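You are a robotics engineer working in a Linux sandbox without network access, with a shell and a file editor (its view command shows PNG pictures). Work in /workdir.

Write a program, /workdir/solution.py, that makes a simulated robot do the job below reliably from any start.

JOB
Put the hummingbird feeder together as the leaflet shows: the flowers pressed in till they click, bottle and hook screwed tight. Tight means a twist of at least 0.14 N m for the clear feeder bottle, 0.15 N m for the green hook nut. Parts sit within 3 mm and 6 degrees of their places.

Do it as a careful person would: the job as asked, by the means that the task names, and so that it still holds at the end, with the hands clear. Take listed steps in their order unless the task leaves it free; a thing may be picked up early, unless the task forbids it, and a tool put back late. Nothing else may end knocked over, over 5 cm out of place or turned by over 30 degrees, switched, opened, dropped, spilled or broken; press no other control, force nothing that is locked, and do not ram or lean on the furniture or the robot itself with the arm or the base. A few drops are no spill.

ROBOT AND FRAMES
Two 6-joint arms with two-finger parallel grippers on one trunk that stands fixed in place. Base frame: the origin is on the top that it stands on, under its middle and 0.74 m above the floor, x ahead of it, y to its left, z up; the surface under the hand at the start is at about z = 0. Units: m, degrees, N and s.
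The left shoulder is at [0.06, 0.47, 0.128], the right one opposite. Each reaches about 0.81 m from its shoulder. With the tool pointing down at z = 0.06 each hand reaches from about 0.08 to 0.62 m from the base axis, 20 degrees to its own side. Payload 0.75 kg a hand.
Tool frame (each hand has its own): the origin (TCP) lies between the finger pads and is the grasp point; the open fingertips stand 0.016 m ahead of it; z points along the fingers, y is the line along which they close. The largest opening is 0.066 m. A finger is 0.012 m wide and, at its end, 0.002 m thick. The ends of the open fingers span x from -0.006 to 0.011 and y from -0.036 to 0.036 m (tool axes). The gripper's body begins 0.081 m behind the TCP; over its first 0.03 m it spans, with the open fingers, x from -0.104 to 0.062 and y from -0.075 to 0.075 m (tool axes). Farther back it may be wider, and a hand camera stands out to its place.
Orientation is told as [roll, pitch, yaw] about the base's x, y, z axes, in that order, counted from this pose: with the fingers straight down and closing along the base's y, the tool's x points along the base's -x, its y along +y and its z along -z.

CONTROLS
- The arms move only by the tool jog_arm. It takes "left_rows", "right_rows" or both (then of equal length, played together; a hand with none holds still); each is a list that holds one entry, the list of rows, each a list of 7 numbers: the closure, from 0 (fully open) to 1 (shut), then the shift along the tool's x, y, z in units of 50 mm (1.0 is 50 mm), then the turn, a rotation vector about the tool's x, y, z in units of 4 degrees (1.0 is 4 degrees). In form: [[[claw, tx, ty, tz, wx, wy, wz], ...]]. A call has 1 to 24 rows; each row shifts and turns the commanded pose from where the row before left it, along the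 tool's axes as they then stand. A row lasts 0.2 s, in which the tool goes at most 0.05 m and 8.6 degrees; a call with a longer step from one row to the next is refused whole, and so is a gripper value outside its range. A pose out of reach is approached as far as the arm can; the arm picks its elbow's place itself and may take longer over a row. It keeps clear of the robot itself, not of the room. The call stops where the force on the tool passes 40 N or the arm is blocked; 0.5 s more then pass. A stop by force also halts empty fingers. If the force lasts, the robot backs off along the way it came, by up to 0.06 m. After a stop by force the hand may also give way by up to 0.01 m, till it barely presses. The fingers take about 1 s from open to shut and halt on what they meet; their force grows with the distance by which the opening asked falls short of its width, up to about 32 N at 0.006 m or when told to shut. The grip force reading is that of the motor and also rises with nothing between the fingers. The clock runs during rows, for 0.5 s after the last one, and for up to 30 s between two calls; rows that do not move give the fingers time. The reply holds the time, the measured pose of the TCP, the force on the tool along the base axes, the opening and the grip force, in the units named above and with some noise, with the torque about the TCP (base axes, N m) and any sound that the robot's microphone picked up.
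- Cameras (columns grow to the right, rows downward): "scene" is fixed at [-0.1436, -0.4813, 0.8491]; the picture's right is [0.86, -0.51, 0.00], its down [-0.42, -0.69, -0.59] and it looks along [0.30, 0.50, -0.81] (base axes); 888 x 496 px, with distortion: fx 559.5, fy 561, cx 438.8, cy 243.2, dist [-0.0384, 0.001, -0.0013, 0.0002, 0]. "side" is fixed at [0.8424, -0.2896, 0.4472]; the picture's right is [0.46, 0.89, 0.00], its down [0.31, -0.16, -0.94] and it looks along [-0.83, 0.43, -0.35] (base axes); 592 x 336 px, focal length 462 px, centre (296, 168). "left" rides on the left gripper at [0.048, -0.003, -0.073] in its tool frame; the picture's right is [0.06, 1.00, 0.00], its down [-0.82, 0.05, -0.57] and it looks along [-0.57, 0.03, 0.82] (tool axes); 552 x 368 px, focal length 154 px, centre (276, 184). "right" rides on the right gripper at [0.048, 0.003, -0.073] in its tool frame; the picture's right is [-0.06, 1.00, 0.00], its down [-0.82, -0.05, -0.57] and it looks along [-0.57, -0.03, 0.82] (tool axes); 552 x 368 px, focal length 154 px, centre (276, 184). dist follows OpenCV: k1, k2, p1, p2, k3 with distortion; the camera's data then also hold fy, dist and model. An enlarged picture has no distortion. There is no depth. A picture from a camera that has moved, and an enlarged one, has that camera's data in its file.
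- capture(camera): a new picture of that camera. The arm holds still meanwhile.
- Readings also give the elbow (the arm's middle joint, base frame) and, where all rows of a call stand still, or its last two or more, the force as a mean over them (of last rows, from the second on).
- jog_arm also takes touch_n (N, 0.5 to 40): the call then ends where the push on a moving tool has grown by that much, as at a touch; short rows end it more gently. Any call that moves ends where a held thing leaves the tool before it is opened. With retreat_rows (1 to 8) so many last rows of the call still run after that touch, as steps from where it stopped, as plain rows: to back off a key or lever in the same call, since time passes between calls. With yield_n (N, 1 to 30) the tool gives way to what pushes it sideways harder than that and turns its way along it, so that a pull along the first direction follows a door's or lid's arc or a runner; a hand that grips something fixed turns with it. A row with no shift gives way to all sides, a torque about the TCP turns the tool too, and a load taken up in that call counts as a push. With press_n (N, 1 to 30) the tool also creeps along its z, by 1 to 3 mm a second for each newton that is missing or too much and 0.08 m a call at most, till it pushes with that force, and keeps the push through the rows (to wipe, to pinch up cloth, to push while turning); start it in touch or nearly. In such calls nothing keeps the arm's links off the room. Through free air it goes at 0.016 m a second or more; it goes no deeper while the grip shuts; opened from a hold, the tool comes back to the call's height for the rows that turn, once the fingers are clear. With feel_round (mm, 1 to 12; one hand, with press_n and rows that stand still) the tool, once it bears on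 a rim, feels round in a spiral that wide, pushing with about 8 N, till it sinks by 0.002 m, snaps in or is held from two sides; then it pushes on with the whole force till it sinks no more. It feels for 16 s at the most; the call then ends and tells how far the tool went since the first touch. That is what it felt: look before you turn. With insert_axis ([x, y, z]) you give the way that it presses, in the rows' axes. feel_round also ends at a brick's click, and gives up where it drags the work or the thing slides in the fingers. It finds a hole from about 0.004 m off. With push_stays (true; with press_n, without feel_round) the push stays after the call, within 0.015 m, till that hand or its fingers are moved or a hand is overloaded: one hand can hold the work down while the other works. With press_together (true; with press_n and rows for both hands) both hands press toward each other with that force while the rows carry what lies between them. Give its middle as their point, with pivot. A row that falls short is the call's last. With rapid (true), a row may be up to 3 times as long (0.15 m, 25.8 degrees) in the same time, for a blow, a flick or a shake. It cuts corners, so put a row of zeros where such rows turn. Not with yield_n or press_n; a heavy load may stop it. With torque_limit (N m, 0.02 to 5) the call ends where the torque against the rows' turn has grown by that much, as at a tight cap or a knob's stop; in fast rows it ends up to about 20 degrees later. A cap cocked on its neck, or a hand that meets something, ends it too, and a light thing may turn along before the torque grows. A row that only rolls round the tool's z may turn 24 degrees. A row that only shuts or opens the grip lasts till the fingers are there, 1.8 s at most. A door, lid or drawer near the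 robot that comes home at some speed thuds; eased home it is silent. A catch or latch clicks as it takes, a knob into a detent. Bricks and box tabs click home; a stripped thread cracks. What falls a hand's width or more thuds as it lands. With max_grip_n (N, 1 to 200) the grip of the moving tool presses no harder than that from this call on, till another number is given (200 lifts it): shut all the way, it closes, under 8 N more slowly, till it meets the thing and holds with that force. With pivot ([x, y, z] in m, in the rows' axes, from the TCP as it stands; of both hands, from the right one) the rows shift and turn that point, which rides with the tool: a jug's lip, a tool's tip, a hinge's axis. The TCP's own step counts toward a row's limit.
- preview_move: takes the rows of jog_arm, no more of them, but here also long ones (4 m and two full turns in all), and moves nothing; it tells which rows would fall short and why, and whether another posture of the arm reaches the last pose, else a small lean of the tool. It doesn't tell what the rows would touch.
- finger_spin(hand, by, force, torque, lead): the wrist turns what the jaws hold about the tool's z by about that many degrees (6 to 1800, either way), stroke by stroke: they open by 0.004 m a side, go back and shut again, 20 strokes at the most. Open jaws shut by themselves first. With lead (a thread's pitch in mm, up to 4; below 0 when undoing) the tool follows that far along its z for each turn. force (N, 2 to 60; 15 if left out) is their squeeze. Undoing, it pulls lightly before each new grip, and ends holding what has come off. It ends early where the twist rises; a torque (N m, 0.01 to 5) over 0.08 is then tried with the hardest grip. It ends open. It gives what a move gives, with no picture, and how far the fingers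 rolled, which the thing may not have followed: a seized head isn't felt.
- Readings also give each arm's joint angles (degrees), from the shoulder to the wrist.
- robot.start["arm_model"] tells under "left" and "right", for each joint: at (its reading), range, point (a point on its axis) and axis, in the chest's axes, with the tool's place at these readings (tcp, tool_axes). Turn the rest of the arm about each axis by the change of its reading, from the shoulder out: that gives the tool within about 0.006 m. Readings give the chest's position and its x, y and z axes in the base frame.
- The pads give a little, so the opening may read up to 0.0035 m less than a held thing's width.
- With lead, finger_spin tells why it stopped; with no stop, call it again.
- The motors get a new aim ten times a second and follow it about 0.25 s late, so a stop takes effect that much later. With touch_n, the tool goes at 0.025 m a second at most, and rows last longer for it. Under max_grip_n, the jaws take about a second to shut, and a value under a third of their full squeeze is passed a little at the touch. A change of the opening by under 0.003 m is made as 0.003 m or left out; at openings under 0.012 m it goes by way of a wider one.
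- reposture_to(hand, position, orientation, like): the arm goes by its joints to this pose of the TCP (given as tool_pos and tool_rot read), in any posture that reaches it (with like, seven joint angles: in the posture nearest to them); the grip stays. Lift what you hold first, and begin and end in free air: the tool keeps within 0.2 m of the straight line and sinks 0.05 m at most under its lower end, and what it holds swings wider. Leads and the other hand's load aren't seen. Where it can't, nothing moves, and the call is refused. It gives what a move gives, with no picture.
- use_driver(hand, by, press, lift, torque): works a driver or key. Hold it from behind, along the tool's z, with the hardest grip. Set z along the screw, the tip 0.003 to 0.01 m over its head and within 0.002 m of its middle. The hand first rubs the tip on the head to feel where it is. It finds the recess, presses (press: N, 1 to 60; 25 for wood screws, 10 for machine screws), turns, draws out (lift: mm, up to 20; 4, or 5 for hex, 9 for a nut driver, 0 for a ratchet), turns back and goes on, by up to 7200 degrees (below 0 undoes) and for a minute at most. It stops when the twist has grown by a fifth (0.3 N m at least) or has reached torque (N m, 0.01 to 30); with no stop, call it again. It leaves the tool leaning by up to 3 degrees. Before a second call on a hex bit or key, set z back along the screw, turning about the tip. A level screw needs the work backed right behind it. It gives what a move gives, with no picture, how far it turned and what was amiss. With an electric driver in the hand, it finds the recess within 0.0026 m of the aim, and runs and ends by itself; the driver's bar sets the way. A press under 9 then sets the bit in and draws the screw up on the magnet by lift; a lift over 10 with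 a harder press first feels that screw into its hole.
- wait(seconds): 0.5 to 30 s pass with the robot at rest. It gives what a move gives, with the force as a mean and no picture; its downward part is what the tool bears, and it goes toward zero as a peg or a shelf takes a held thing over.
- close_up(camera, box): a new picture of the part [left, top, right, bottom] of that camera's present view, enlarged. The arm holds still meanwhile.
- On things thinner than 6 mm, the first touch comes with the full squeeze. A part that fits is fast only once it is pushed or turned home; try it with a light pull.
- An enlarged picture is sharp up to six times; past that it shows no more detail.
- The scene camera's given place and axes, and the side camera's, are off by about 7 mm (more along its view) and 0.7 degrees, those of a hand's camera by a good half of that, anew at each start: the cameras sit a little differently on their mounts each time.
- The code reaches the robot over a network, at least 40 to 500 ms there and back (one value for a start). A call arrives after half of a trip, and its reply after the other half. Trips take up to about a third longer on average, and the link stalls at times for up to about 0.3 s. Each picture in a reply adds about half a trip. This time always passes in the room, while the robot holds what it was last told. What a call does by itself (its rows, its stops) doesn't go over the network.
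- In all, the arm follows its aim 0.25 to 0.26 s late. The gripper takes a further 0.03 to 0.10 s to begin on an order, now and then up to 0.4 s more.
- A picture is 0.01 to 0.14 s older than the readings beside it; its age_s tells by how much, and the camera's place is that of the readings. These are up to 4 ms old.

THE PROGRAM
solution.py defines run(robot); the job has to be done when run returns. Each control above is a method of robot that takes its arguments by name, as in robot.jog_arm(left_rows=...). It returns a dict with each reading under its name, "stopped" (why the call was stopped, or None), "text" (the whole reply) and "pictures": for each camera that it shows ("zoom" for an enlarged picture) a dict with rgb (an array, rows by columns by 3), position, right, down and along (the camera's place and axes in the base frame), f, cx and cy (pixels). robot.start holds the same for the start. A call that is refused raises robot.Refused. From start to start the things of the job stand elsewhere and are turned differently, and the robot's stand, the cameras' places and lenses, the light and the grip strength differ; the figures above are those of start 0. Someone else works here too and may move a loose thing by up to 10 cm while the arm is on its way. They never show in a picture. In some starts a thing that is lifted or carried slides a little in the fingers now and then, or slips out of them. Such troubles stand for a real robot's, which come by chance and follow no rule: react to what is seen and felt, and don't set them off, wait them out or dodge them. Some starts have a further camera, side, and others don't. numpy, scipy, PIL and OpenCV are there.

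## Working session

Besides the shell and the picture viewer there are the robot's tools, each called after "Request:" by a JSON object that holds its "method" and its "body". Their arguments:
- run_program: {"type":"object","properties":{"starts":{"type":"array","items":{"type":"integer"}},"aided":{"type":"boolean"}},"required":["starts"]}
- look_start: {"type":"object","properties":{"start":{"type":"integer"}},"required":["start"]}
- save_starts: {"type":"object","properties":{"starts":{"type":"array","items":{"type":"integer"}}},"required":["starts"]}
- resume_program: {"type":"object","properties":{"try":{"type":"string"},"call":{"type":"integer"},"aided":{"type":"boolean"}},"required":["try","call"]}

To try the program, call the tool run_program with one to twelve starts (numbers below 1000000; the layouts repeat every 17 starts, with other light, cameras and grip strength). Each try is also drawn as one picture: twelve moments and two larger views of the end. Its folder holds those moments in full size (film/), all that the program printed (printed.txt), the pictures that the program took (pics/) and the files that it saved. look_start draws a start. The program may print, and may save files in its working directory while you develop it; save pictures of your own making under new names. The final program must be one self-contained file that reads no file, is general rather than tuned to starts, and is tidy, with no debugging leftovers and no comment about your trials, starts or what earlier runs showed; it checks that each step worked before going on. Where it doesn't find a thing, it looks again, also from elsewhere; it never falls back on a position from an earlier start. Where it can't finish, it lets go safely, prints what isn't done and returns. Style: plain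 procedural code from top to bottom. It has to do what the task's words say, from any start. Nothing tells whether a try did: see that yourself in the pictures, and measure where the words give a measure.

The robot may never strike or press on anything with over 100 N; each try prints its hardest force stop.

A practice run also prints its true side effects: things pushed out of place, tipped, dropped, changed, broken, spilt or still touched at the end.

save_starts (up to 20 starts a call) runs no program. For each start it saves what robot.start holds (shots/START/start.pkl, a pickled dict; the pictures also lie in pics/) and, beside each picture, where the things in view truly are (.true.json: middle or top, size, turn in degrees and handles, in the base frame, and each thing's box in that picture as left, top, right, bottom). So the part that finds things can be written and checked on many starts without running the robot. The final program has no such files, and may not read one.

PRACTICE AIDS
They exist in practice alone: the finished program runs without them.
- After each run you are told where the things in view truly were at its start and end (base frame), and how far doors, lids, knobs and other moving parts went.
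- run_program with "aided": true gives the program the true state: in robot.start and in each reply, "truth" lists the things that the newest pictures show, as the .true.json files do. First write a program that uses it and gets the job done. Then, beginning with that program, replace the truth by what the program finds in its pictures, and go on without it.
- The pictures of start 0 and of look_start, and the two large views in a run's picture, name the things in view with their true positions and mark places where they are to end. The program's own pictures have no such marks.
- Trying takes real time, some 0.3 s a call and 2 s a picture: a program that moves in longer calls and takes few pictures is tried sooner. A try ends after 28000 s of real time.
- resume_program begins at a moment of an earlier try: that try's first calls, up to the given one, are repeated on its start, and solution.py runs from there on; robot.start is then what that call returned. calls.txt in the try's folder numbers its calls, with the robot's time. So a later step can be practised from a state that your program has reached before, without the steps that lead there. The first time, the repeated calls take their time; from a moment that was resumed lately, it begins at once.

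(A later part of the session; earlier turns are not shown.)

```bash
cd /workdir && cat src/00_head.py src/20_vision.py
```

```text
import time

import cv2
import numpy as np
from scipy.spatial.transform import Rotation

MM = 0.001
UP = np.array([0.0, 0.0, 1.0])
DOWNWARD = np.diag([-1.0, 1.0, -1.0])
HANDS = ("left", "right")


# ---------------------------------------------------------------- geometry

def turn(vector):
    """Rotation matrix of a rotation vector in radians."""
    return Rotation.from_rotvec(vector).as_matrix()


def turn_of(matrix):
    return Rotation.from_matrix(matrix).as_rotvec()


def spin(degrees):
    return turn(UP * np.radians(degrees))


def unit(v):
    return v / np.maximum(np.linalg.norm(v, axis=-1, keepdims=True), 1e-12)


def size(v):
    return float(np.linalg.norm(v))


def swing(a, b):
    """Shortest rotation that takes direction a to direction b."""
    axis = np.cross(a, b)
    return turn(unit(axis) * np.arctan2(size(axis), float(np.dot(a, b))))


def angle_between(a, b):
    return float(np.degrees(np.arctan2(size(np.cross(a, b)), np.dot(a, b))))


def heading(v):
    return float(np.degrees(np.arctan2(v[1], v[0])))


def bearing(degrees):
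    return spin(degrees)[:, 0]


def wrap(degrees, period=360.0):
    return (degrees + period / 2) % period - period / 2


def pose(position=(0.0, 0.0, 0.0), rotation=None):
    t = np.eye(4)
    t[:3, 3] = position
    if rotation is not None:
        t[:3, :3] = rotation
    return t


def inverse(t):
    return pose(-t[:3, :3].T @ t[:3, 3], t[:3, :3].T)


def place(t, points):
    return np.asarray(points, float) @ t[:3, :3].T + t[:3, 3]


def shifted(t, by):
    return pose(t[:3, 3] + by, t[:3, :3])


def yaw_of(t):
    return heading((swing(t[:3, 2], UP) @ t[:3, :3])[:, 0])


def upright(t):
    return pose(t[:3, 3], spin(yaw_of(t)))


# ---------------------------------------------------------------- pictures

def view_of(picture, camera=None):
    """A picture with its camera's pose (x right, y down, z along) and colour-balanced pixels."""
    if camera is None:
        axes = np.array([picture["right"], picture["down"], picture["along"]], float).T
        camera = pose(picture["position"], Rotation.from_matrix(axes).as_matrix())
    rgb = cv2.GaussianBlur(picture["rgb"].astype(np.float32), (0, 0), 0.8)
    return {"camera": camera, "rgb": rgb, "f": picture["f"], "fy": picture.get("fy", picture["f"]),
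            "centre": np.array([picture["cx"], picture["cy"]]) - 0.5,
            "k1": float(picture["dist"][0]) if picture.get("dist") is not None else 0.0,
            "balance": np.ones(3, np.float32), "maps": {}}


def project(view, points):
    """Pixels and depths of points."""
    p = place(inverse(view["camera"]), points)
    xy = p[..., :2] / np.maximum(p[..., 2:], 1e-3)
    xy = xy * (1 + view["k1"] * np.minimum((xy ** 2).sum(-1, keepdims=True), 2.0))
    return xy * [view["f"], view["fy"]] + view["centre"], p[..., 2]


def ray(view, pixel):
    xy = (np.asarray(pixel, float) - view["centre"]) / [view["f"], view["fy"]]
    xy = xy / (1 + view["k1"] * (xy ** 2).sum(-1, keepdims=True))
    return unit(np.concatenate([xy, np.ones(xy.shape[:-1] + (1,))], -1) @ view["camera"][:3, :3].T)


def at_height(view, pixel, z):
    eye, d = view["camera"][:3, 3], ray(view, pixel)
    return eye + d * ((z - eye[2]) / np.minimum(d[..., 2:], -1e-3))


def sample(image, pixels):
    flat = pixels.reshape(-1, 2).astype(np.float32)
    padded = np.concatenate([flat, np.zeros((-len(flat) % 512, 2), np.float32)]).reshape(-1, 512, 2)
    values = cv2.remap(image, padded, None, cv2.INTER_LINEAR, borderMode=cv2.BORDER_REPLICATE)
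    return values.reshape((-1,) + image.shape[2:])[:len(flat)].reshape(pixels.shape[:-1] + image.shape[2:])


def inside(view, pixels, margin=2):
    h, w = view["rgb"].shape[:2]
    return (pixels >= margin).all(-1) & (pixels[..., 0] < w - 1 - margin) & (pixels[..., 1] < h - 1 - margin)


def ramp(x, low, high):
    return np.clip((x - low) / (high - low), 0, 1)


def colour(view, name):
    """How much each pixel looks like that colour, from 0 to 1."""
    if name not in view["maps"]:
        r, g, b = np.moveaxis(view["rgb"] * view["balance"], -1, 0)
        total = r + g + b + 20
        if name == "red":
            m = ramp((r - g) / total, 0.02, 0.14) * ramp((r - 2 * g + b) / np.maximum(r - g, 5), 0.35, 0.65)
        elif name == "green":
            m = ramp((g - b) / total, 0.0, 0.06) * ramp((g - r) / total, 0.03, 0.10)
        elif name == "yellow":
            m = ramp((g - b) / total, 0.17, 0.25) * ramp((r - g) / total, -0.05, -0.01)
        elif name == "orange":
            m = ramp((r - g) / total, 0.14, 0.20) * ramp((g - b) / total, 0.02, 0.07)
        elif name == "wood":
            m = ramp((r - b) / total, 0.08, 0.16) * ramp((g - b) / total, 0.03, 0.07)
        elif name == "table":
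            m = ramp((b - r) / total, 0.04, 0.09) * ramp((g - r) / total, 0.03, 0.07) * ramp((g - b) / total, 0.06, 0.0)
        elif name == "pale":
            low, high = np.minimum(np.minimum(r, g), b), np.maximum(np.maximum(r, g), b)
            m = ramp(low / (high + 5), 0.66, 0.80) * ramp(low, 55, 85)
        else:
            low, high = np.minimum(np.minimum(r, g), b), np.maximum(np.maximum(r, g), b)
            m = ramp(high, 75, 55) * ramp(high - low, 24, 14)
        view["maps"][name] = m.astype(np.float32)
    return view["maps"][name]


# ---------------------------------------------------------------- fitting a shape to a picture

def blocked(shape, eye, ends, shrink):
    """Which straight lines from the eye to the ends (in the shape's frame) pass through its solids."""
    x, y, z0, z1, outer, inner = shape["solids"].T
    d = ends - eye
    dz = np.where(np.abs(d[:, 2:]) < 1e-9, 1e-9, d[:, 2:])
    ta, tb = (z0 + shrink - eye[2]) / dz, (z1 - shrink - eye[2]) / dz
    t0, t1 = np.maximum(np.minimum(ta, tb), 0), np.minimum(np.maximum(ta, tb), 1)
    ox, oy, dx, dy = eye[0] - x, eye[1] - y, d[:, :1], d[:, 1:2]
    nearest = np.clip(-(ox * dx + oy * dy) / np.maximum(dx * dx + dy * dy, 1e-12), t0, np.maximum(t0, t1))
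    least, first, last = [np.hypot(ox + dx * t, oy + dy * t) for t in (nearest, t0, t1)]
    return ((t1 > t0) & (least < outer - shrink) & (np.maximum(first, last) > inner + shrink)).any(1)


def outline(shape, where, view, others=()):
    """The shape's edges as this view shows them: points, tangents, and on which side the background lies."""
    eye = place(inverse(where), view["camera"][:3, 3])
    middle, along, offset = shape["edges"][:, :3], shape["edges"][:, 3:6], shape["edges"][:, 6:7]
    across = unit(np.cross(along, middle - eye))
    points = middle + offset * across
    sight = unit(points - eye)
    seen = ~blocked(shape, eye, points - sight * 0.6 * MM, 0.3 * MM)
    seen &= np.linalg.norm(np.cross(along, sight), axis=1) > 0.25
    solid = [blocked(shape, eye, points + sight * 0.3 + across * side * 1.0 * MM * (1 + 0.3 / size(eye)), 0.0)
             for side in (1, -1)]
    world = place(where, points)
    for other, other_where in others:
        back = inverse(other_where)
        seen &= ~blocked(other, place(back, view["camera"][:3, 3]), place(back, world - sight @ where[:3, :3].T * 2 * MM),
                         -0.7 * MM)
    pixels, depth = project(view, world)
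    seen &= inside(view, pixels, 3) & (depth > 0.01)
    if "fingers" in view:
        seen &= sample(view["fingers"], pixels) < 0.5
    side = solid[1].astype(float) - solid[0]
    return points[seen], along[seen], across[seen], side[seen], np.flatnonzero(seen)


def edge_lines(view, where, points, along, across):
    """Each edge point's pixel, its normal in the picture and the pixels to a metre along that normal."""
    pixels = project(view, place(where, points))[0]
    tangent = unit(project(view, place(where, points + along * 1e-4))[0] - pixels)
    normal = np.stack([-tangent[:, 1], tangent[:, 0]], 1)
    scale = ((project(view, place(where, points + across * 1e-4))[0] - pixels) * normal).sum(1) / 1e-4
    return pixels, normal * np.sign(scale)[:, None], np.abs(scale)


def nearest_edges(view, shape, pixels, normal, side, reach, by_colour):
    """For each edge point: how many pixels along its normal the likeliest edge lies, and how clear it is."""
    half = int(np.clip(np.ceil(reach.max()), 3, 40))
    steps = np.arange(-half - 1, half + 2)[None, :] * np.maximum(reach / half, 0.7)[:, None]
    line = pixels[:, None] + normal[:, None] * steps[..., None]
    beside = np.stack([-normal[:, 1], normal[:, 0]], 1)[:, None] * 1.5
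    if by_colour:
        profile = sum(sample(colour(view, shape["colour"]), line + beside * k) for k in (-1, 0, 1)) / 3
        strength = np.maximum((profile[:, :-2] - profile[:, 2:]) * side[:, None], 0) * 4
    else:
        if "root" not in view["maps"]:
            view["maps"]["root"] = np.sqrt(view["rgb"] + 10)
        profile = sum(sample(view["maps"]["root"], line + beside * k) for k in (-1, 0, 1)) / 3
        strength = np.linalg.norm(profile[:, :-2] - profile[:, 2:], axis=-1) * 1.6
    valid = inside(view, line[:, 1:-1])
    if "fingers" in view:
        valid &= sample(view["fingers"], line[:, 1:-1]) < 0.5
    mid, before, after = strength[:, 1:-1], strength[:, :-2], strength[:, 2:]
    peak = (mid >= before) & (mid > after) & valid[:, 1:-1] & (mid > 0.3)
    shift = 0.5 * (before - after) / np.minimum(before - 2 * mid + after, -1e-6)
    spots = steps[:, 2:-2] + np.clip(shift, -0.5, 0.5) * (steps[:, 1:2] - steps[:, :1])
    merit = peak * np.minimum(mid, 2.0) * np.exp(-2.0 * (spots / np.maximum(reach, 2.5)[:, None]) ** 2)
    best = (np.arange(len(pixels)), merit.argmax(1))
    return spots[best], np.minimum(mid[best], 1.0) * peak[best]


def nudge(where, step):
    return pose(where[:3, 3] + step[:3], turn(step[3:]) @ where[:3, :3])


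def fit(shape, where, view, stages, slack=(0.02, 0.02, 0.02, 4.0, 4.0, 30.0), others=(), prior=None):
    """Move the shape till its edges lie on the picture's. Returns its pose and the share of edges that match.

    A stage is (search reach, whether only the colour's outline is used); slack tells how far the pose may be from
    the prior, in metres along and degrees about the axes of the view's frame.
    """
    prior = where if prior is None else prior
    stiff = 1 / np.r_[slack[:3], np.radians(slack[3:])]
    share = 0.0
    for reach, by_colour in stages:
        points, along, across, side, _ = outline(shape, where, view, others)
        if by_colour:
            points, along, across, side = [a[side != 0] for a in (points, along, across, side)]
        if len(points) < 12:
            return where, 0.0
        for _ in range(4):
            pixels, normal, scale = edge_lines(view, where, points, along, across)
            gap, clear = nearest_edges(view, shape, pixels, normal, side, reach * scale, by_colour)
            slopes = np.stack([((project(view, place(nudge(where, e * 1e-5), points))[0] - pixels) * normal).sum(1)
                               for e in np.eye(6)], 1) / 1e-5
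            off = np.r_[prior[:3, 3] - where[:3, 3], turn_of(prior[:3, :3] @ where[:3, :3].T)]
            spread = np.maximum(0.35 * reach * scale, 0.7)
            step = np.zeros(6)
            for width in (2.5, 1.5, 1.0):
                weight = clear / (1 + ((gap - slopes @ step) / (spread * width)) ** 2) ** 2 / spread ** 2 * 0.1
                step = np.linalg.solve(slopes.T @ (slopes * weight[:, None]) + np.diag(stiff ** 2),
                                       slopes.T @ (gap * weight) + stiff ** 2 * off)
            where = nudge(where, step)
        share = float(np.mean((clear > 0.4) & (np.abs(gap - slopes @ step) < np.maximum(0.3 * MM * scale, 0.9))))
    return where, share


def edge_support(shape, where, view, others=()):
    """Mean clearness of the picture's edges right on the shape's edges."""
    points, along, across, side, _ = outline(shape, where, view, others)
    if len(points) < 12:
        return 0.0
    pixels, normal, scale = edge_lines(view, where, points, along, across)
    gap, clear = nearest_edges(view, shape, pixels, normal, side, 1.5 * MM * scale, False)
    return float(np.mean(clear * np.exp(-(gap / np.maximum(0.9 * MM * scale, 1.0)) ** 2)))
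```

```bash
cd /workdir && cat src/30_motion.py tools/x1.py tools/models0.py tools/build.sh
```

```text
# ---------------------------------------------------------------- arms

JOINTS = [0, 1, 3, 4, 5, 6]
FRICTION_BAND = np.radians([0.2, 0.7, 0.42, 0.3, 0.35, 0.3])
STEP_SCATTER = np.radians([0.1, 0.12, 0.13, 0.12, 0.15, 0.12])
FULL_OPENING = 0.066
TIP = 0.016


class Trouble(Exception):
    """A step did not work."""


def new_arm(robot, hand):
    start = robot.start
    model = start["arm_model"][hand]
    chest = pose(start["chest position"], Rotation.from_matrix(np.array(start["chest axes"]).T).as_matrix())
    arm = {"robot": robot, "hand": hand, "grip": 0.0, "play": np.zeros(6), "sounds": [],
           "zero": np.radians(np.array(model["at"])[JOINTS]),
           "limits": np.radians(np.array(model["range"])[JOINTS]),
           "axes": unit(np.array(model["axis"])[JOINTS]) @ chest[:3, :3].T,
           "points": place(chest, np.array(model["point"])[JOINTS]),
           "tool": chest @ pose(model["tcp"], Rotation.from_matrix(np.array(model["tool_axes"]).T).as_matrix()),
           "offsets": np.zeros(6), "doubt": np.diag(np.radians([0.7, 1.0, 1.2, 2.0, 2.0, 1.5]) ** 2)}
    take_readings(arm, start)
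    arm["given_mount"] = inverse(arm["read"]) @ view_of(start["pictures"][hand])["camera"]
    arm["mount"] = arm["given_mount"].copy()
    return arm


def chain(arm, joints):
    """The tool's pose and Jacobian at these joint angles."""
    t, axes, points = np.eye(4), [], []
    turns = Rotation.from_rotvec(arm["axes"] * (joints - arm["zero"])[:, None]).as_matrix()
    for axis, point, rotation in zip(arm["axes"], arm["points"], turns):
        axes.append(t[:3, :3] @ axis)
        points.append(place(t, point))
        t = t @ pose(point - rotation @ point, rotation)
    t = t @ arm["tool"]
    return t, np.vstack([np.cross(axes, t[:3, 3] - np.array(points)).T, np.array(axes).T])


def difference(a, b):
    """The shift and turn that take pose a to pose b."""
    return np.r_[b[:3, 3] - a[:3, 3], turn_of(b[:3, :3] @ a[:3, :3].T)]


def joints_for(arm, goal, joints):
    for _ in range(30):
        t, jacobian = chain(arm, joints)
        step = np.linalg.solve(jacobian.T @ jacobian + 1e-7 * np.eye(6), jacobian.T @ difference(t, goal))
        joints = joints + step * min(1.0, 0.4 / max(np.abs(step).max(), 1e-9))
        if np.abs(step).max() < 1e-5:
            break
    return joints


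def take_readings(arm, reply):
    hand = arm["hand"]
    rotation = Rotation.from_euler("xyz", reply[hand + "_tool_rot"], degrees=True).as_matrix() @ DOWNWARD
    arm["read"] = pose(reply[hand + "_tool_pos"], rotation)
    arm["joints"] = joints_for(arm, arm["read"], np.radians(np.array(reply[hand + "_joint angles"])[JOINTS]))
    arm["force"] = np.array(reply.get(hand + "_mean force", reply[hand + "_ft_force"]))
    arm["moment"] = np.array(reply[hand + "_moment"])
    arm["width"] = reply[hand + "_width"]


def true_pose(arm, joints=None):
    """Where the tool is, with the joints' offsets as far as they are known."""
    return chain(arm, (arm["joints"] if joints is None else joints) + arm["offsets"])[0]


def rows_through(poses, grip):
    rows = []
    for a, b in zip(poses, poses[1:]):
        step = inverse(a) @ b
        rows.append([float(x) for x in np.r_[grip, step[:3, 3] / 0.05, np.degrees(turn_of(step[:3, :3])) / 4]])
    return rows


def jog(arm, rows, **options):
    """Play the rows. Returns the last reply."""
    for k in range(0, len(rows), 24):
        reply = arm["robot"].jog_arm(**{arm["hand"] + "_rows": [rows[k:k + 24]]}, **options)
        take_readings(arm, reply)
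        if reply["stopped"]:
            break
    return reply


def still(arm, count=1):
    return [[float(arm["grip"]), 0.0, 0.0, 0.0, 0.0, 0.0, 0.0]] * count


def follow(arm, path, rest=0, **options):
    """Drive the joints along a path, each led by the width of its friction band."""
    before, play = arm["joints"], arm["play"].copy()
    aims, previous = [before + play], before
    for joints in path:
        moving = np.abs(joints - previous) > 1e-4
        wanted = np.where(moving, np.sign(joints - previous) * FRICTION_BAND, play)
        if len(aims) == 1 and len(path) > 1 and np.abs(wanted - play).max() > 1e-3:
            aims.append(previous + wanted)
        play, previous = wanted, joints
        aims.append(joints + play)
    reply = jog(arm, rows_through([chain(arm, a)[0] for a in aims], arm["grip"]) + still(arm, rest), **options)
    moved, left = arm["joints"] - before, aims[-1] - arm["joints"]
    trust = np.clip(np.abs(moved) / np.radians(0.6), 0, 1) * (np.abs(play) > 0) * (np.sign(moved) == np.sign(play))
    arm["play"] = np.clip(left + trust * (play - left), -1.6 * FRICTION_BAND, 1.6 * FRICTION_BAND)
    if reply["stopped"]:
        arm["play"] = np.zeros(6)
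    return reply


def straight_path(arm, goal, step, joints=None):
    """Joint angles along the straight way to a true pose; the wrist rolls the way that its range allows."""
    joints = arm["joints"] if joints is None else joints
    here = true_pose(arm, joints)
    lean = turn_of(swing(here[:3, 2], goal[:3, 2]))
    roll = heading((goal[:3, :3].T @ turn(lean) @ here[:3, :3])[0])
    best = None
    for angle in sorted((roll, roll - 360, roll + 360), key=abs)[:2]:
        count = int(max(1, np.ceil(size(goal[:3, 3] - here[:3, 3]) / step),
                        np.ceil(np.hypot(angle, np.degrees(size(lean))) / 7.0)))
        path, at = [], joints + arm["offsets"]
        for t in np.arange(1, count + 1) / count:
            at = joints_for(arm, pose(here[:3, 3] + t * (goal[:3, 3] - here[:3, 3]),
                                      turn(lean * t) @ here[:3, :3] @ spin(angle * t)), at)
            path.append(at - arm["offsets"])
        excess = max(0.0, abs(path[-1][5]) - arm["limits"][5, 1] + 0.03)
        if best is None or excess < best[0]:
            best = (excess, path)
        if excess == 0:
            break
    return best[1]


def move(arm, goal, step=0.028, **options):
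    return follow(arm, straight_path(arm, goal, step), **options)


def trim(arm, goal, point=(0.0, 0.0, TIP), flat=0.5 * MM, tall=1.0 * MM, tilt=1.0, tries=6):
    """Bring a point of the tool to its goal with as few and as fine joints as will do."""
    for attempt in range(tries + 1):
        here, jacobian = chain(arm, arm["joints"] + arm["offsets"])
        lever = here[:3, :3] @ np.array(point)
        error = difference(here, goal)
        error[:3] = place(goal, point) - place(here, point)
        done = size(error[:2]) < flat and abs(error[2]) < tall and np.degrees(size(error[3:])) < tilt * 1.3
        if done or attempt == tries:
            return done
        jacobian[:3] += np.cross(jacobian[3:].T, lever).T
        weights = 1 / np.array([flat, flat, tall] + [np.radians(tilt)] * 3)
        slopes, error = jacobian * weights[:, None], error * weights
        best = None
        for pattern in range(1, 64):
            used = np.array([pattern >> k & 1 for k in range(6)], bool)
            step = np.zeros(6)
            step[used] = np.linalg.lstsq(slopes[:, used], error, rcond=None)[0]
            cost = size(slopes @ step - error) ** 2 + 0.5 * ((slopes * STEP_SCATTER)[:, used] ** 2).sum()
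            if best is None or cost < best[0]:
                best = (cost, step)
        count = int(np.ceil(max(np.abs(best[1]).max() / 0.03, 1)))
        follow(arm, [arm["joints"] + best[1] * (k + 1) / count for k in range(count)])


def set_opening(arm, width, **options):
    arm["grip"] = float(np.clip(1 - width / FULL_OPENING, 0, 1))
    return jog(arm, still(arm), **options)

import pickle
def run(robot):
    rng=np.random.default_rng(0); LOG=[]; PICS=[]
    arms={h:new_arm(robot,h) for h in HANDS}
    global follow
    plain=follow; tag=['']
    def logged(arm,path,**k):
        q,u=arm['joints'].copy(),arm['play'].copy(); r=plain(arm,path,**k)
        LOG.append((tag[0],arm['hand'],q,u,path[-1],arm['joints'].copy(),arm['play'].copy())); return r
    follow=logged
    move(arms['left'],pose([0.2,0.3,0.3],DOWNWARD))
    a=arms['right']
    move(a,pose([0.17,-0.03,0.25],DOWNWARD))
    for base in ([0.16,0.0,0.09],[0.16,0.0,0.2]):
      for i in range(10):
        g=pose(np.array(base)+rng.uniform(-1,1,3)*[0.006,0.006,0.003],spin(rng.uniform(-5,5))@DOWNWARD)
        tag[0]='move'; move(a,g); e0=difference(true_pose(a),g); n=len(LOG)
        tag[0]='trim'; ok=trim(a,g); e=difference(true_pose(a),g)
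        p0=place(true_pose(a),(0,0,TIP))
        tag[0]='down'
        if i%2: move(a,shifted(true_pose(a),[0,0,-0.004]),step=0.002)
        else:
            J=chain(a,a['joints'])[1]; d=np.zeros(6); d[1]=-0.004/J[2,1]; follow(a,[a['joints']+d/2,a['joints']+d])
        print(np.round(e0[:3]*1000,1),np.round(np.degrees(e0[3:]),1),'trims',len(LOG)-n-1,ok,np.round(e[:3]*1000,1),np.round(np.degrees(e[3:]),1),'down',i%2,np.round((place(true_pose(a),(0,0,TIP))-p0)*1000,1))
    d=np.array([t for t in robot.start['truth'] if 'dish' in t['name']][0]['centre'])
    for h in ('right','left'):
        a=arms[h]; tag[0]='x'
        move(a,pose([d[0],d[1],0.2],DOWNWARD))
        for yaw in (0,60,120,-60,0):
            move(a,pose([d[0],d[1],0.11],spin(yaw*(1 if h=='right' else -1))@DOWNWARD))
            p=robot.close_up(camera=h,box=[176,50,376,200])['pictures']['zoom']; PICS.append(('dish',h,0.066,p,a['read']))
        move(a,pose([0.2,0.35*(1 if h=='left' else -1),0.25],DOWNWARD))
        for w in (0.066,0.044,0.022):
            set_opening(a,w); jog(a,still(a,2))
            p=robot.close_up(camera=h,box=[196,120,356,210])['pictures']['zoom']; PICS.append(('tips',h,a['width'],p,a['read']))
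        set_opening(a,0.066)
    pickle.dump((robot.start,LOG,PICS),open('log.pkl','wb'))
def rim(radius, z, x=0.0, y=0.0, thick=0.0, arc=(0.0, 360.0), pitch=2.5):
    count = max(int(np.radians(arc[1] - arc[0]) * radius / pitch), int((arc[1] - arc[0]) / 15))
    a = np.radians(np.linspace(*arc, count, endpoint=False) + 1.0)
    rows = np.stack([(x + radius * np.cos(a)) * MM, (y + radius * np.sin(a)) * MM, z * MM + 0 * a,
                     -np.sin(a), np.cos(a), 0 * a, thick * MM + 0 * a], 1)
    return np.vstack([rows, rows * [1, 1, 1, 1, 1, 1, -1]]) if thick else rows
def rod(a, b, radius, count):
    a, b = np.array(a, float) * MM, np.array(b, float) * MM
    return np.array([np.r_[a + (b - a) * (k + 0.5) / count, unit(b - a), side * radius * MM]
                     for k in range(count) for side in (1, -1)])
def mk(edges,solids,col): return dict(edges=np.vstack(edges),solids=np.array(solids,float)*MM,colour=col,groups=np.concatenate([[i]*len(e) for i,e in enumerate(edges)]))
# parametric, with fixed sample counts so that parameters can be differentiated
def crim(r,z,n,x=0,y=0,thick=0,arc=(0,360)):
    a = np.radians(np.linspace(*arc, n, endpoint=False) + 1.0)
    rows = np.stack([(x + r * np.cos(a)) * MM, (y + r * np.sin(a)) * MM, z * MM + 0 * a,-np.sin(a), np.cos(a), 0 * a, thick * MM + 0 * a], 1)
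    return np.vstack([rows, rows * [1, 1, 1, 1, 1, 1, -1]]) if thick else rows
def dish(p):
    E=[crim(58,0,120),crim(58,p['zf'],120),crim(p['rb'],p['zb'],120),crim(p['rt'],p['zt'],120),crim(p['rc'],40,50),crim(p['rci'],40,50),crim(p['rc'],p['zt'],50),rod((0,0,p['zf']),(0,0,p['zb']),p['rb'],6),rod((0,0,p['zt']),(0,0,40),p['rc'],5)]
    S=[(0,0,0,p['zf'],58,-1),(0,0,0,p['zb'],p['rb'],-1),(0,0,0,p['zt'],p['rt'],-1),(0,0,0,40,p['rc'],p['rci'])]
    for k in range(4):
        x,y=p['d']*np.cos(k*np.pi/2+np.pi/4),p['d']*np.sin(k*np.pi/2+np.pi/4)
        E+=[crim(p['rs'],p['zs'],24,x,y),crim(p['rsi'],p['zs'],20,x,y),crim(p['rs'],p['zt'],24,x,y),rod((x,y,p['zt']),(x,y,p['zs']),p['rs'],3)]
        S+=[(x,y,0,p['zs'],p['rs'],p['rsi'])]
    return mk(E,S,'red')
P={'dish':dict(zf=5,rb=54.5,zb=24,rt=52,zt=27,rc=18.5,rci=15,d=40,rs=7.5,rsi=4.5,zs=36)}
def ring(p):
    E=[crim(p['ro'],p['h'],120),crim(p['ri'],p['h'],120),crim(p['ro'],0,120),crim(p['ri'],0,120),crim(p['R'],p['zp'],120,thick=p['t'])]
    for k in range(4):
        d=np.array([np.cos(k*np.pi/2),np.sin(k*np.pi/2),0]); z=np.array([0,0,p['zk']])
        E.append(rod(d*(p['ro']+2)+z,d*(p['R']-5)+z,p['ts'],6))
    S=[(0,0,0,p['h'],p['ro'],p['ri']),(0,0,p['zp']-p['t']*.7,p['zp']+p['t']*.7,p['R']+p['t']*.75,p['R']-p['t']*.75)]
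    return mk(E,S,'green')
P['ring']=dict(ro=60,ri=56,h=14,R=79,zp=3,t=3.4,ts=2.5,zk=3)
def roof(p):
    E=[crim(p['R'],0,150),crim(p['rf'],p['zf'],50),crim(p['rb'],34,40),crim(p['rb'],p['zf'],40),crim(p['rh'],34,24),rod((0,0,p['zf']),(0,0,34),p['rb'],5)]
    S=[(0,0,0,34,p['rb'],p['rh'])]+[(0,0,-0.5,p['zf']*k/8+0.01,p['R']+(p['rf']-p['R'])*k/8,p['rh']) for k in range(9)]
    return mk(E,S,'red')
P['roof']=dict(R=62,rf=26,zf=22,rb=11,rh=5)
def flower(p):
    E=[crim(p['ro'],17,30),crim(p['rh'],17,16),crim(p['rob'],p['zt'],30)];S=[(0,0,8,17,p['ro'],p['rh']),(0,0,8,p['zt'],p['d'],-1)]
    for k in range(5):
        a=72*k+p['a'];x,y=p['d']*np.cos(np.radians(a)),p['d']*np.sin(np.radians(a))
        E+=[crim(p['r'],p['zt'],20,x,y,arc=(a-90,a+90)),crim(p['r'],8,20,x,y,arc=(a-90,a+90)),rod((x,y,8),(x,y,p['zt']),p['r'],4)];S+=[(x,y,8,p['zt'],p['r'],-1)]
    return mk(E,S,'yellow')
P['flower']=dict(ro=4.2,rob=4.6,rh=1.8,zt=15.5,d=8.3,r=5.5,a=0)
def nut(p):
    E=[crim(p['r'],0,50),crim(p['r'],p['z1'],50),crim(p['r2'],p['z2'],30),rod((0,0,0),(0,0,p['z1']),p['r'],8)]
    a=np.radians(np.linspace(-10,200,24)); 
    for s in (1,-1): E.append(np.stack([(p['R']*np.cos(a))*MM,0*a,(p['zc']+p['R']*np.sin(a))*MM,-np.sin(a),0*a,np.cos(a),s*p['t']*MM+0*a],1))
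    S=[(0,0,0,p['z1'],p['r'],-1),(0,0,0,p['z2'],p['r2'],-1)]
    for b in np.radians(np.linspace(-15,250,30)): S.append((p['R']*np.cos(b),0,p['zc']+p['R']*np.sin(b)-1.5,p['zc']+p['R']*np.sin(b)+1.5,1.7,-1))
    return mk(E,S,'green')
P['nut']=dict(r=12.5,z1=15,r2=7.5,z2=19,R=11,zc=38.5,t=2.5)
def bottle(p):
    E=[crim(p['rr'],p['z1'],70,thick=p['t']),crim(p['rr'],p['z2'],70,thick=p['t']),crim(p['rr'],p['z3'],70,thick=p['t']),crim(p['r'],p['zs'],70),crim(p['rt'],p['zt'],60),crim(p['r'],p['zb'],70),crim(p['rs'],160,20),rod((0,0,p['zb']),(0,0,p['zs']),p['r'],30),rod((0,0,p['zt']),(0,0,160),p['rs'],10)]
    S=[(0,0,p['zb'],p['zs'],p['r'],-1),(0,0,p['zb'],p['zt'],p['rt'],-1),(0,0,0,160,p['rs'],-1)]
    return mk(E,S,'pale')
P['bottle']=dict(rr=25.5,t=.7,z1=54,z2=84,z3=114,r=25.3,zs=127,rt=21,zt=134,zb=36,rs=3.7)
MAKE=dict(dish=dish,ring=ring,roof=roof,flower=flower,nut=nut,bottle=bottle)
def draw(shape,where,view,img=None,col=(255,255,255),others=(),k=2):
    if img is None: img=cv2.resize(np.clip(view['rgb'],0,255).astype(np.uint8),None,fx=k,fy=k,interpolation=cv2.INTER_CUBIC)
    pts,al,ac,side,_=outline(shape,where,view,others); px=project(view,place(where,pts))[0]
    for q,sd in zip(px,side): cv2.circle(img,(int((q[0]+.5)*k),int((q[1]+.5)*k)),1,(0,255,255) if sd else col,-1)
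    return img
#!/bin/bash
# usage: tools/build.sh files...  (concatenates into solution.py)
cd /workdir; cat "$@" > solution.py; python3 -m py_compile solution.py && echo built $(wc -l < solution.py)
```

```bash
cd /workdir && cat > tools/an2.py <<'E'
import pickle,numpy as np
np.set_printoptions(precision=2,suppress=True,linewidth=200)
for s in (2,14):
    st,LOG,PICS=pickle.load(open(f'runs/007_start{s}/log.pkl','rb'))
    print('start',s)
    for tag,h,q,u,g,q2,u2 in LOG[:45]:
        print(f'{tag:5s}',np.degrees(g-q),' got',np.degrees(q2-q),' play',np.degrees(u))
E
python3 tools/an2.py
```

```text
start 2
      [ -3.96 -54.08  50.62  -0.06   2.68  -3.57]  got [ -3.54 -54.91  51.08  -0.26   2.5   -3.4 ]  play [0. 0. 0. 0. 0. 0.]
      [ 26.28  18.35 -24.88  -0.05   5.8   26.48]  got [ 26.66  18.68 -24.76  -0.46   6.18  26.68]  play [0. 0. 0. 0. 0. 0.]
move  [  1.38   6.39  20.6    0.42 -27.82   6.37]  got [  0.99   6.79  19.67   0.55 -27.48   6.02]  play [ 0.2   0.7  -0.42 -0.2   0.35  0.3 ]
trim  [ 0.   -0.23  0.65  0.73  0.   -0.26]  got [ 0.12  0.    1.03  0.69 -0.74 -0.27]  play [ 0.2   0.7   0.42  0.29 -0.35  0.3 ]
trim  [ 0.   -0.46  0.   -0.23  0.27  0.21]  got [ 0.04 -0.26  0.19 -0.41  0.72  0.25]  play [ 0.1  -0.93  0.42  0.3  -0.35 -0.29]
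trim  [ 0.    0.   -0.56  0.    0.    0.  ]  got [-0.02 -0.17 -0.61 -0.02  0.18 -0.01]  play [ 0.07 -0.81  0.29 -0.24  0.35  0.27]
trim  [ 0.    0.22  0.    0.16 -0.12  0.  ]  got [ 0.01  0.12 -0.35  0.17 -0.25  0.47]  play [ 0.09 -0.69 -0.42 -0.22  0.23  0.28]
trim  [ 0.    0.    0.48  0.    0.   -0.47]  got [ 0.14 -0.02  1.07  0.04 -0.53 -0.48]  play [ 0.08  0.78 -0.27  0.29 -0.27  0.18]
trim  [ 0.   -0.3   0.   -0.39 -0.2   0.25]  got [ 0.01 -0.18  0.14 -0.38 -0.21  0.02]  play [-0.03  0.8   0.42  0.26 -0.21 -0.3 ]
down  [0.   0.48 0.   0.   0.   0.  ]  got [ 0.    0.37 -0.07 -0.39  0.26  0.21]  play [-0.04 -0.78  0.31 -0.3  -0.34  0.48]
move  [ 0.03  1.17 -3.5   0.17  1.85 -7.01]  got [ 0.25  0.91 -3.64  0.5   2.24 -6.98]  play [-0.04  0.74  0.38 -0.17 -0.56  0.34]
trim  [ 0.    0.35  0.   -0.81 -0.21  0.29]  got [ 0.01  0.44 -0.32 -1.1  -0.4   0.27]  play [ 0.07  0.7  -0.42  0.24  0.35 -0.3 ]
trim  [0.   0.09 0.   0.26 0.56 0.  ]  got [-0.    0.39 -0.35  0.54  1.13 -0.03]  play [ 0.06  0.67 -0.27 -0.3  -0.29  0.31]
trim  [ 0.    0.    0.   -0.27 -0.18  0.  ]  got [ 0.03  0.05 -0.14 -0.57 -0.56  0.26]  play [ 0.07  0.6  -0.13  0.27  0.35  0.35]
trim  [ 0.    0.    0.    0.23  0.56 -0.15]  got [-0.02  0.05 -0.07  0.32  0.4  -0.4 ]  play [ 0.04  0.55 -0.02 -0.28 -0.33  0.2 ]
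trim  [0.   0.   0.   0.   0.24 0.2 ]  got [ 0.01 -0.05  0.1   0.35  0.65  0.32]  play [ 0.06  0.5   0.05  0.26  0.4  -0.22]
trim  [ 0.    0.    0.   -0.4  -0.54 -0.11]  got [-0.   -0.05  0.08 -0.62 -0.91 -0.25]  play [ 0.05  0.55 -0.04  0.11  0.35  0.25]
down  [ 0.    0.2   0.45 -0.   -0.65  0.01]  got [-0.    0.27  0.14 -0.1  -0.44 -0.27]  play [ 0.06  0.6  -0.12 -0.3  -0.35 -0.22]
move  [ 0.15 -0.99  0.72  0.86 -0.13  7.71]  got [ 0.31 -0.64  0.57  0.87 -0.43  7.99]  play [ 0.06  0.66  0.66 -0.22 -0.41 -0.06]
trim  [ 0.   -0.26  0.   -0.37  0.48  0.  ]  got [-0.01 -0.21  0.06 -0.37  0.61  0.08]  play [ 0.12 -0.7   0.43  0.3  -0.26  0.3 ]
trim  [ 0.    0.   -0.16  0.    0.   -0.13]  got [ 0.03 -0.1  -0.09 -0.03  0.39 -0.37]  play [ 0.13 -0.73  0.38 -0.3   0.35  0.23]
trim  [ 0.    0.    0.    0.   -0.47  0.27]  got [-0.07 -0.06 -0.03 -0.   -0.72  0.33]  play [ 0.1  -0.65 -0.48 -0.27  0.21 -0.21]
trim  [ 0.    0.    0.23  0.13  0.   -0.16]  got [ 0.03  0.02  0.15  0.62 -0.09 -0.61]  play [ 0.17 -0.6  -0.46 -0.27 -0.35  0.27]
trim  [ 0.    0.    0.   -0.56  0.19  0.51]  got [ 0.03 -0.14  0.38 -0.83  0.68  1.13]  play [ 0.14 -0.61  0.48  0.3  -0.27 -0.3 ]
trim  [ 0.    0.    0.    0.21 -0.95 -0.58]  got [-0.03 -0.09  0.21  0.3  -1.8  -0.9 ]  play [ 0.11 -0.51  0.34 -0.3   0.35  0.3 ]
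down  [0.   0.47 0.   0.   0.   0.  ]  got [ 0.04  0.11 -0.    0.11 -0.09 -0.29]  play [ 0.14 -0.43  0.2   0.25 -0.35 -0.3 ]
move  [-0.89 -1.79  2.75  0.19 -0.03 -2.1 ]  got [-1.06 -1.87  2.86  0.09 -0.07 -1.98]  play [ 0.11  1.    0.21  0.16 -0.27 -0.15]
trim  [ 0.    0.    0.    0.48  0.   -0.38]  got [ 0.01 -0.09  0.12  0.55 -0.15 -0.73]  play [-0.2  -0.7   0.42  0.39 -0.31 -0.3 ]
down  [-0.    0.22  0.43  0.   -0.65 -0.01]  got [-0.02 -0.02  0.39  0.14 -0.55 -0.16]  play [-0.21 -0.63  0.32  0.29 -0.2  -0.3 ]
move  [ 0.32  1.5  -2.28 -0.59  1.09 -1.55]  got [ 0.4   1.28 -2.45 -0.61  1.58 -1.13]  play [-0.19  0.94  0.44  0.19 -0.36 -0.19]
trim  [ 0.    0.32  0.   -0.16 -0.29 -0.29]  got [ 0.15  0.4  -0.23 -0.59 -0.39 -0.4 ]  play [ 0.17  0.7  -0.42 -0.3   0.35 -0.3 ]
trim  [0.   0.   0.   0.09 0.39 0.35]  got [ 0.    0.11 -0.21  0.39  0.79  0.9 ]  play [ 0.06  0.67 -0.28 -0.29 -0.31 -0.26]
trim  [ 0.    0.    0.   -0.31 -0.15 -0.55]  got [ 0.08 -0.02  0.03 -0.61 -0.65 -0.96]  play [ 0.06  0.58 -0.14  0.2   0.35  0.3 ]
trim  [0.   0.   0.   0.12 0.47 0.54]  got [-0.03  0.03 -0.03  0.41  0.6   0.76]  play [-0.01  0.6  -0.17 -0.3  -0.35 -0.3 ]
trim  [ 0.    0.    0.   -0.21  0.   -0.28]  got [ 0.04  0.    0.02 -0.23  0.03 -0.6 ]  play [ 0.02  0.57 -0.15  0.21  0.35  0.3 ]
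trim  [ 0.    0.    0.    0.   -0.16  0.37]  got [-0.02 -0.02  0.06 -0.02 -0.44  0.48]  play [-0.02  0.57 -0.17 -0.29  0.32 -0.3 ]
down  [0.   0.47 0.   0.   0.   0.  ]  got [-0.02  0.47 -0.08  0.08 -0.28 -0.04]  play [ 0.    0.6  -0.22 -0.27 -0.28  0.28]
move  [ 0.77 -2.24  2.62  0.59 -0.67 -1.76]  got [ 0.9  -2.2   3.16  0.9  -0.77 -2.04]  play [ 0.02  0.7  -0.16 -0.35 -0.13  0.31]
trim  [ 0.   -0.37  0.   -0.6  -0.56  0.49]  got [-0.06 -0.33  0.12 -0.83 -0.79  0.97]  play [ 0.2  -0.7   0.42  0.3  -0.35 -0.3 ]
trim  [ 0.   -0.09  0.    0.37  0.   -0.57]  got [-0.02 -0.15 -0.02  0.69  0.   -1.  ]  play [ 0.26 -0.72  0.32 -0.3  -0.35  0.3 ]
trim  [ 0.    0.    0.   -0.29  0.12  0.41]  got [ 0.03 -0.11  0.12 -0.45  0.51  0.55]  play [ 0.28 -0.66  0.34  0.3  -0.35 -0.3 ]
trim  [ 0.    0.09  0.    0.1  -0.55 -0.1 ]  got [-0.02 -0.    0.    0.27 -0.66 -0.39]  play [ 0.25 -0.57  0.25 -0.26  0.29  0.29]
trim  [ 0.    0.11  0.   -0.13  0.    0.27]  got [ 0.    0.1  -0.08 -0.21 -0.06  0.56]  play [ 0.27  0.79  0.24  0.21 -0.35 -0.2 ]
trim  [ 0.    0.    0.    0.    0.28 -0.27]  got [ 0.03  0.03  0.08 -0.35  0.94 -0.07]  play [ 0.27  0.71  0.32 -0.25 -0.3   0.28]
down  [ 0.    0.22  0.43 -0.   -0.65  0.01]  got [ 0.02  0.08 -0.03  0.03 -1.08 -0.39]  play [ 0.24  0.68  0.25 -0.1   0.35 -0.47]
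start 14
      [ -4.08 -54.68  51.63   0.06   2.11  -3.76]  got [ -3.91 -55.5   51.52   0.39   2.66  -3.9 ]  play [0. 0. 0. 0. 0. 0.]
      [ 26.32  17.47 -18.33  -0.05   0.13  26.51]  got [ 26.69  18.   -18.42  -0.34   0.45  26.62]  play [0. 0. 0. 0. 0. 0.]
move  [  1.4    6.22  20.77   0.3  -27.75   6.47]  got [  1.08   6.15  20.92   0.18 -27.74   6.25]  play [ 0.2   0.7  -0.42 -0.17  0.27  0.3 ]
trim  [ 0.    0.    0.    0.82 -0.19 -0.29]  got [ 0.04  0.13  0.02  0.56 -0.38 -0.11]  play [ 0.2   0.7   0.42  0.38 -0.35  0.3 ]
trim  [ 0.   -0.16  0.    0.17  0.17 -0.11]  got [-0.03 -0.01  0.04  0.35  0.43 -0.32]  play [ 0.16  0.6   0.4   0.32 -0.28 -0.44]
trim  [ 0.    0.   -0.26 -0.12  0.    0.17]  got [ 0.07 -0.05 -0.58 -0.45  0.06  0.59]  play [ 0.19 -0.85  0.37  0.23  0.28 -0.2 ]
trim  [ 0.    0.    0.31  0.17  0.   -0.31]  got [ 0.09 -0.01  0.16  0.28  0.09 -0.29]  play [ 0.13 -0.81 -0.41 -0.22  0.22  0.29]
trim  [ 0.    0.15  0.   -0.31  0.    0.12]  got [-0.01  0.01  0.46 -0.48 -0.03  0.02]  play [ 0.05 -0.8   0.53  0.24  0.15 -0.32]
trim  [ 0.   -0.15  0.    0.19 -0.47  0.  ]  got [-0.01  0.15  0.01  0.41 -0.82  0.28]  play [ 0.07  0.84  0.43 -0.27  0.17  0.4 ]
down  [0.   0.48 0.   0.   0.   0.  ]  got [-0.01  0.83 -0.1   0.2   0.1   0.02]  play [ 0.07 -1.    0.41  0.23 -0.35  0.25]
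move  [ 0.12  0.43 -3.17 -0.76  2.15 -7.15]  got [ 0.24  0.23 -3.36 -1.06  2.46 -7.36]  play [ 0.08  0.7   0.51  0.1  -0.45  0.23]
trim  [0.  0.3 0.  0.  0.  0.4]  got [-0.    0.05 -0.14 -0.    0.09  0.4 ]  play [ 0.13  0.82 -0.42 -0.3   0.35 -0.3 ]
trim  [0.   0.34 0.   0.   0.   0.  ]  got [ 0.    0.02 -0.03  0.    0.01  0.  ]  play [ 0.13  0.92 -0.31 -0.3   0.27  0.3 ]
trim  [0.   0.35 0.   0.   0.   0.  ]  got [ 0.02  0.29 -0.12  0.05  0.04  0.01]  play [ 0.13  1.01 -0.28 -0.3   0.26  0.3 ]
trim  [0.   0.14 0.   0.   0.   0.  ]  got [ 0.    0.01  0.02 -0.   -0.03  0.  ]  play [ 0.11  0.73 -0.19 -0.35  0.22  0.29]
trim  [0.   0.   0.12 0.   0.   0.  ]  got [-0.02  0.21  0.32 -0.03 -0.02 -0.01]  play [ 0.11  0.83 -0.21 -0.35  0.25  0.29]
trim  [ 0.   -0.3   0.    0.   -0.24  0.  ]  got [-0.03 -0.01  0.02  0.   -0.42 -0.13]  play [ 0.12  0.69  0.33 -0.32  0.27  0.3 ]
down  [ 0.    0.21  0.44 -0.   -0.65  0.  ]  got [-0.    0.06  0.12  0.06 -0.78 -0.02]  play [ 0.15 -0.98  0.31 -0.32 -0.3   0.42]
move  [ 0.28 -0.58  0.01  0.22  0.93  7.6 ]  got [ 0.29 -0.32  0.04  0.54  1.38  7.55]  play [ 0.15  0.84  0.67 -0.38 -0.35  0.44]
trim  [ 0.   -0.29  0.   -0.34 -0.49  0.  ]  got [ 0.03 -0.07 -0.04 -0.45 -0.44  0.34]  play [ 0.2  -0.82  0.64  0.27  0.35  0.3 ]
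trim  [ 0.   -0.19  0.    0.    0.   -0.23]  got [ 0.01 -0.02  0.01 -0.18 -0.22 -0.65]  play [ 0.17 -0.89  0.67 -0.27 -0.36  0.15]
trim  [ 0.   -0.18  0.    0.21  0.21  0.42]  got [-0.   -0.29  0.29  0.42 -0.05  0.8 ]  play [ 0.16 -0.87  0.67 -0.15 -0.22 -0.3 ]
trim  [ 0.    0.    0.   -0.21  0.   -0.38]  got [-0.    0.    0.01 -0.33  0.14 -0.62]  play [ 0.16 -0.64  0.52  0.24  0.56  0.3 ]
trim  [ 0.    0.    0.    0.12 -0.26  0.24]  got [ 0.09 -0.07  0.05  0.2  -0.75  0.54]  play [ 0.16 -0.64  0.5  -0.25  0.45 -0.3 ]
trim  [ 0.    0.    0.   -0.28  0.45 -0.15]  got [ 0.02 -0.03  0.12 -0.48  0.45 -0.16]  play [ 0.09 -0.58  0.46  0.25 -0.35  0.27]
down  [0.   0.47 0.   0.   0.   0.  ]  got [-0.    0.3  -0.   -0.09  0.39 -0.48]  play [ 0.07 -0.55  0.36 -0.26  0.35 -0.29]
move  [-0.86 -1.99  2.79  0.59 -1.33 -2.17]  got [-1.07 -1.73  2.11  1.05 -1.13 -2.03]  play [ 0.07  0.79  0.36 -0.18  0.22 -0.2 ]
trim  [ 0.    0.15  0.    0.    0.63 -0.46]  got [-0.07 -0.07  0.2   0.05  0.8  -0.39]  play [-0.2  -0.7   0.42  0.3  -0.35 -0.3 ]
trim  [ 0.    0.11  0.    0.12 -0.4  -0.18]  got [ 0.01  0.11  0.28  0.   -0.99 -0.3 ]  play [-0.14  0.92  0.29  0.26  0.35 -0.33]
trim  [ 0.   -0.17  0.    0.1   0.26  0.12]  got [ 0.02 -0.27  0.02 -0.    0.86  0.42]  play [-0.14  0.7   0.14  0.41 -0.35 -0.24]
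trim  [ 0.    0.09  0.    0.   -0.63 -0.25]  got [ 0.04  0.22 -0.07 -0.02 -0.66 -0.36]  play [-0.16 -0.64  0.12  0.4   0.35  0.21]
down  [-0.    0.22  0.43  0.   -0.65 -0.01]  got [-0.02 -0.02  0.58  0.01 -1.17 -0.02]  play [-0.2   0.62  0.19  0.42 -0.35 -0.26]
move  [ 0.38  1.08 -1.97 -0.5   1.32 -1.81]  got [ 0.54  0.6  -1.81 -0.78  1.47 -2.16]  play [-0.18  0.93  0.42  0.41 -0.35 -0.24]
trim  [ 0.    0.38  0.    0.   -0.34  0.58]  got [ 0.11  0.48 -0.4  -0.27 -0.33  1.17]  play [ 0.18  0.7  -0.42 -0.3   0.35 -0.3 ]
trim  [ 0.    0.14  0.    0.    0.46 -0.42]  got [ 0.04  0.14  0.03 -0.04  0.53 -0.75]  play [ 0.1   0.68 -0.29 -0.15 -0.36  0.3 ]
trim  [ 0.    0.    0.    0.   -0.11  0.37]  got [-0.02  0.23 -0.2   0.08  0.1   0.46]  play [ 0.06  0.7  -0.31 -0.11  0.34 -0.3 ]
down  [0.   0.48 0.   0.   0.   0.  ]  got [ 0.03  0.39 -0.05 -0.04 -0.65  0.04]  play [ 0.08  0.56 -0.18 -0.2  -0.55  0.28]
move  [ 0.75 -2.25  2.49  0.55 -0.34 -1.77]  got [ 0.9  -1.86  2.41  0.81  0.02 -2.01]  play [ 0.06  0.73 -0.13 -0.16 -0.55  0.24]
trim  [ 0.   -0.34  0.   -0.61 -0.27  0.49]  got [ 0.03 -0.38  0.19 -0.6   0.06  0.49]  play [ 0.2  -0.7   0.42  0.3  -0.56 -0.3 ]
trim  [ 0.    0.    0.    0.   -0.57  0.  ]  got [-0.03 -0.29  0.22 -0.19 -0.48  0.32]  play [ 0.17 -0.69  0.29 -0.3  -0.56  0.3 ]
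trim  [ 0.    0.    0.    0.19 -0.32 -0.32]  got [-0.03 -0.08  0.09  0.3  -0.36 -0.5 ]  play [ 0.2  -0.54  0.15 -0.17 -0.37  0.15]
down  [ 0.    0.22  0.43 -0.   -0.65  0.  ]  got [-0.    0.02  0.98  0.08 -0.88 -0.02]  play [ 0.23 -0.47  0.08  0.24 -0.33 -0.27]
move  [-0.88  1.12 -3.07  0.16  2.19 -4.13]  got [-1.13  0.84 -3.38  0.13  2.88 -3.77]  play [ 0.23  0.89  0.42  0.18 -0.35 -0.25]
trim  [ 0.    0.47  0.    0.6  -0.31 -0.75]  got [ 0.01  0.56 -0.27  0.75 -0.58 -1.27]  play [-0.2   0.7  -0.42  0.32  0.35 -0.3 ]
trim  [ 0.    0.    0.   -0.17  0.61  0.53]  got [-0.02  0.06 -0.1  -0.54  0.71  0.91]  play [-0.21  0.69 -0.27  0.3  -0.34 -0.3 ]
```

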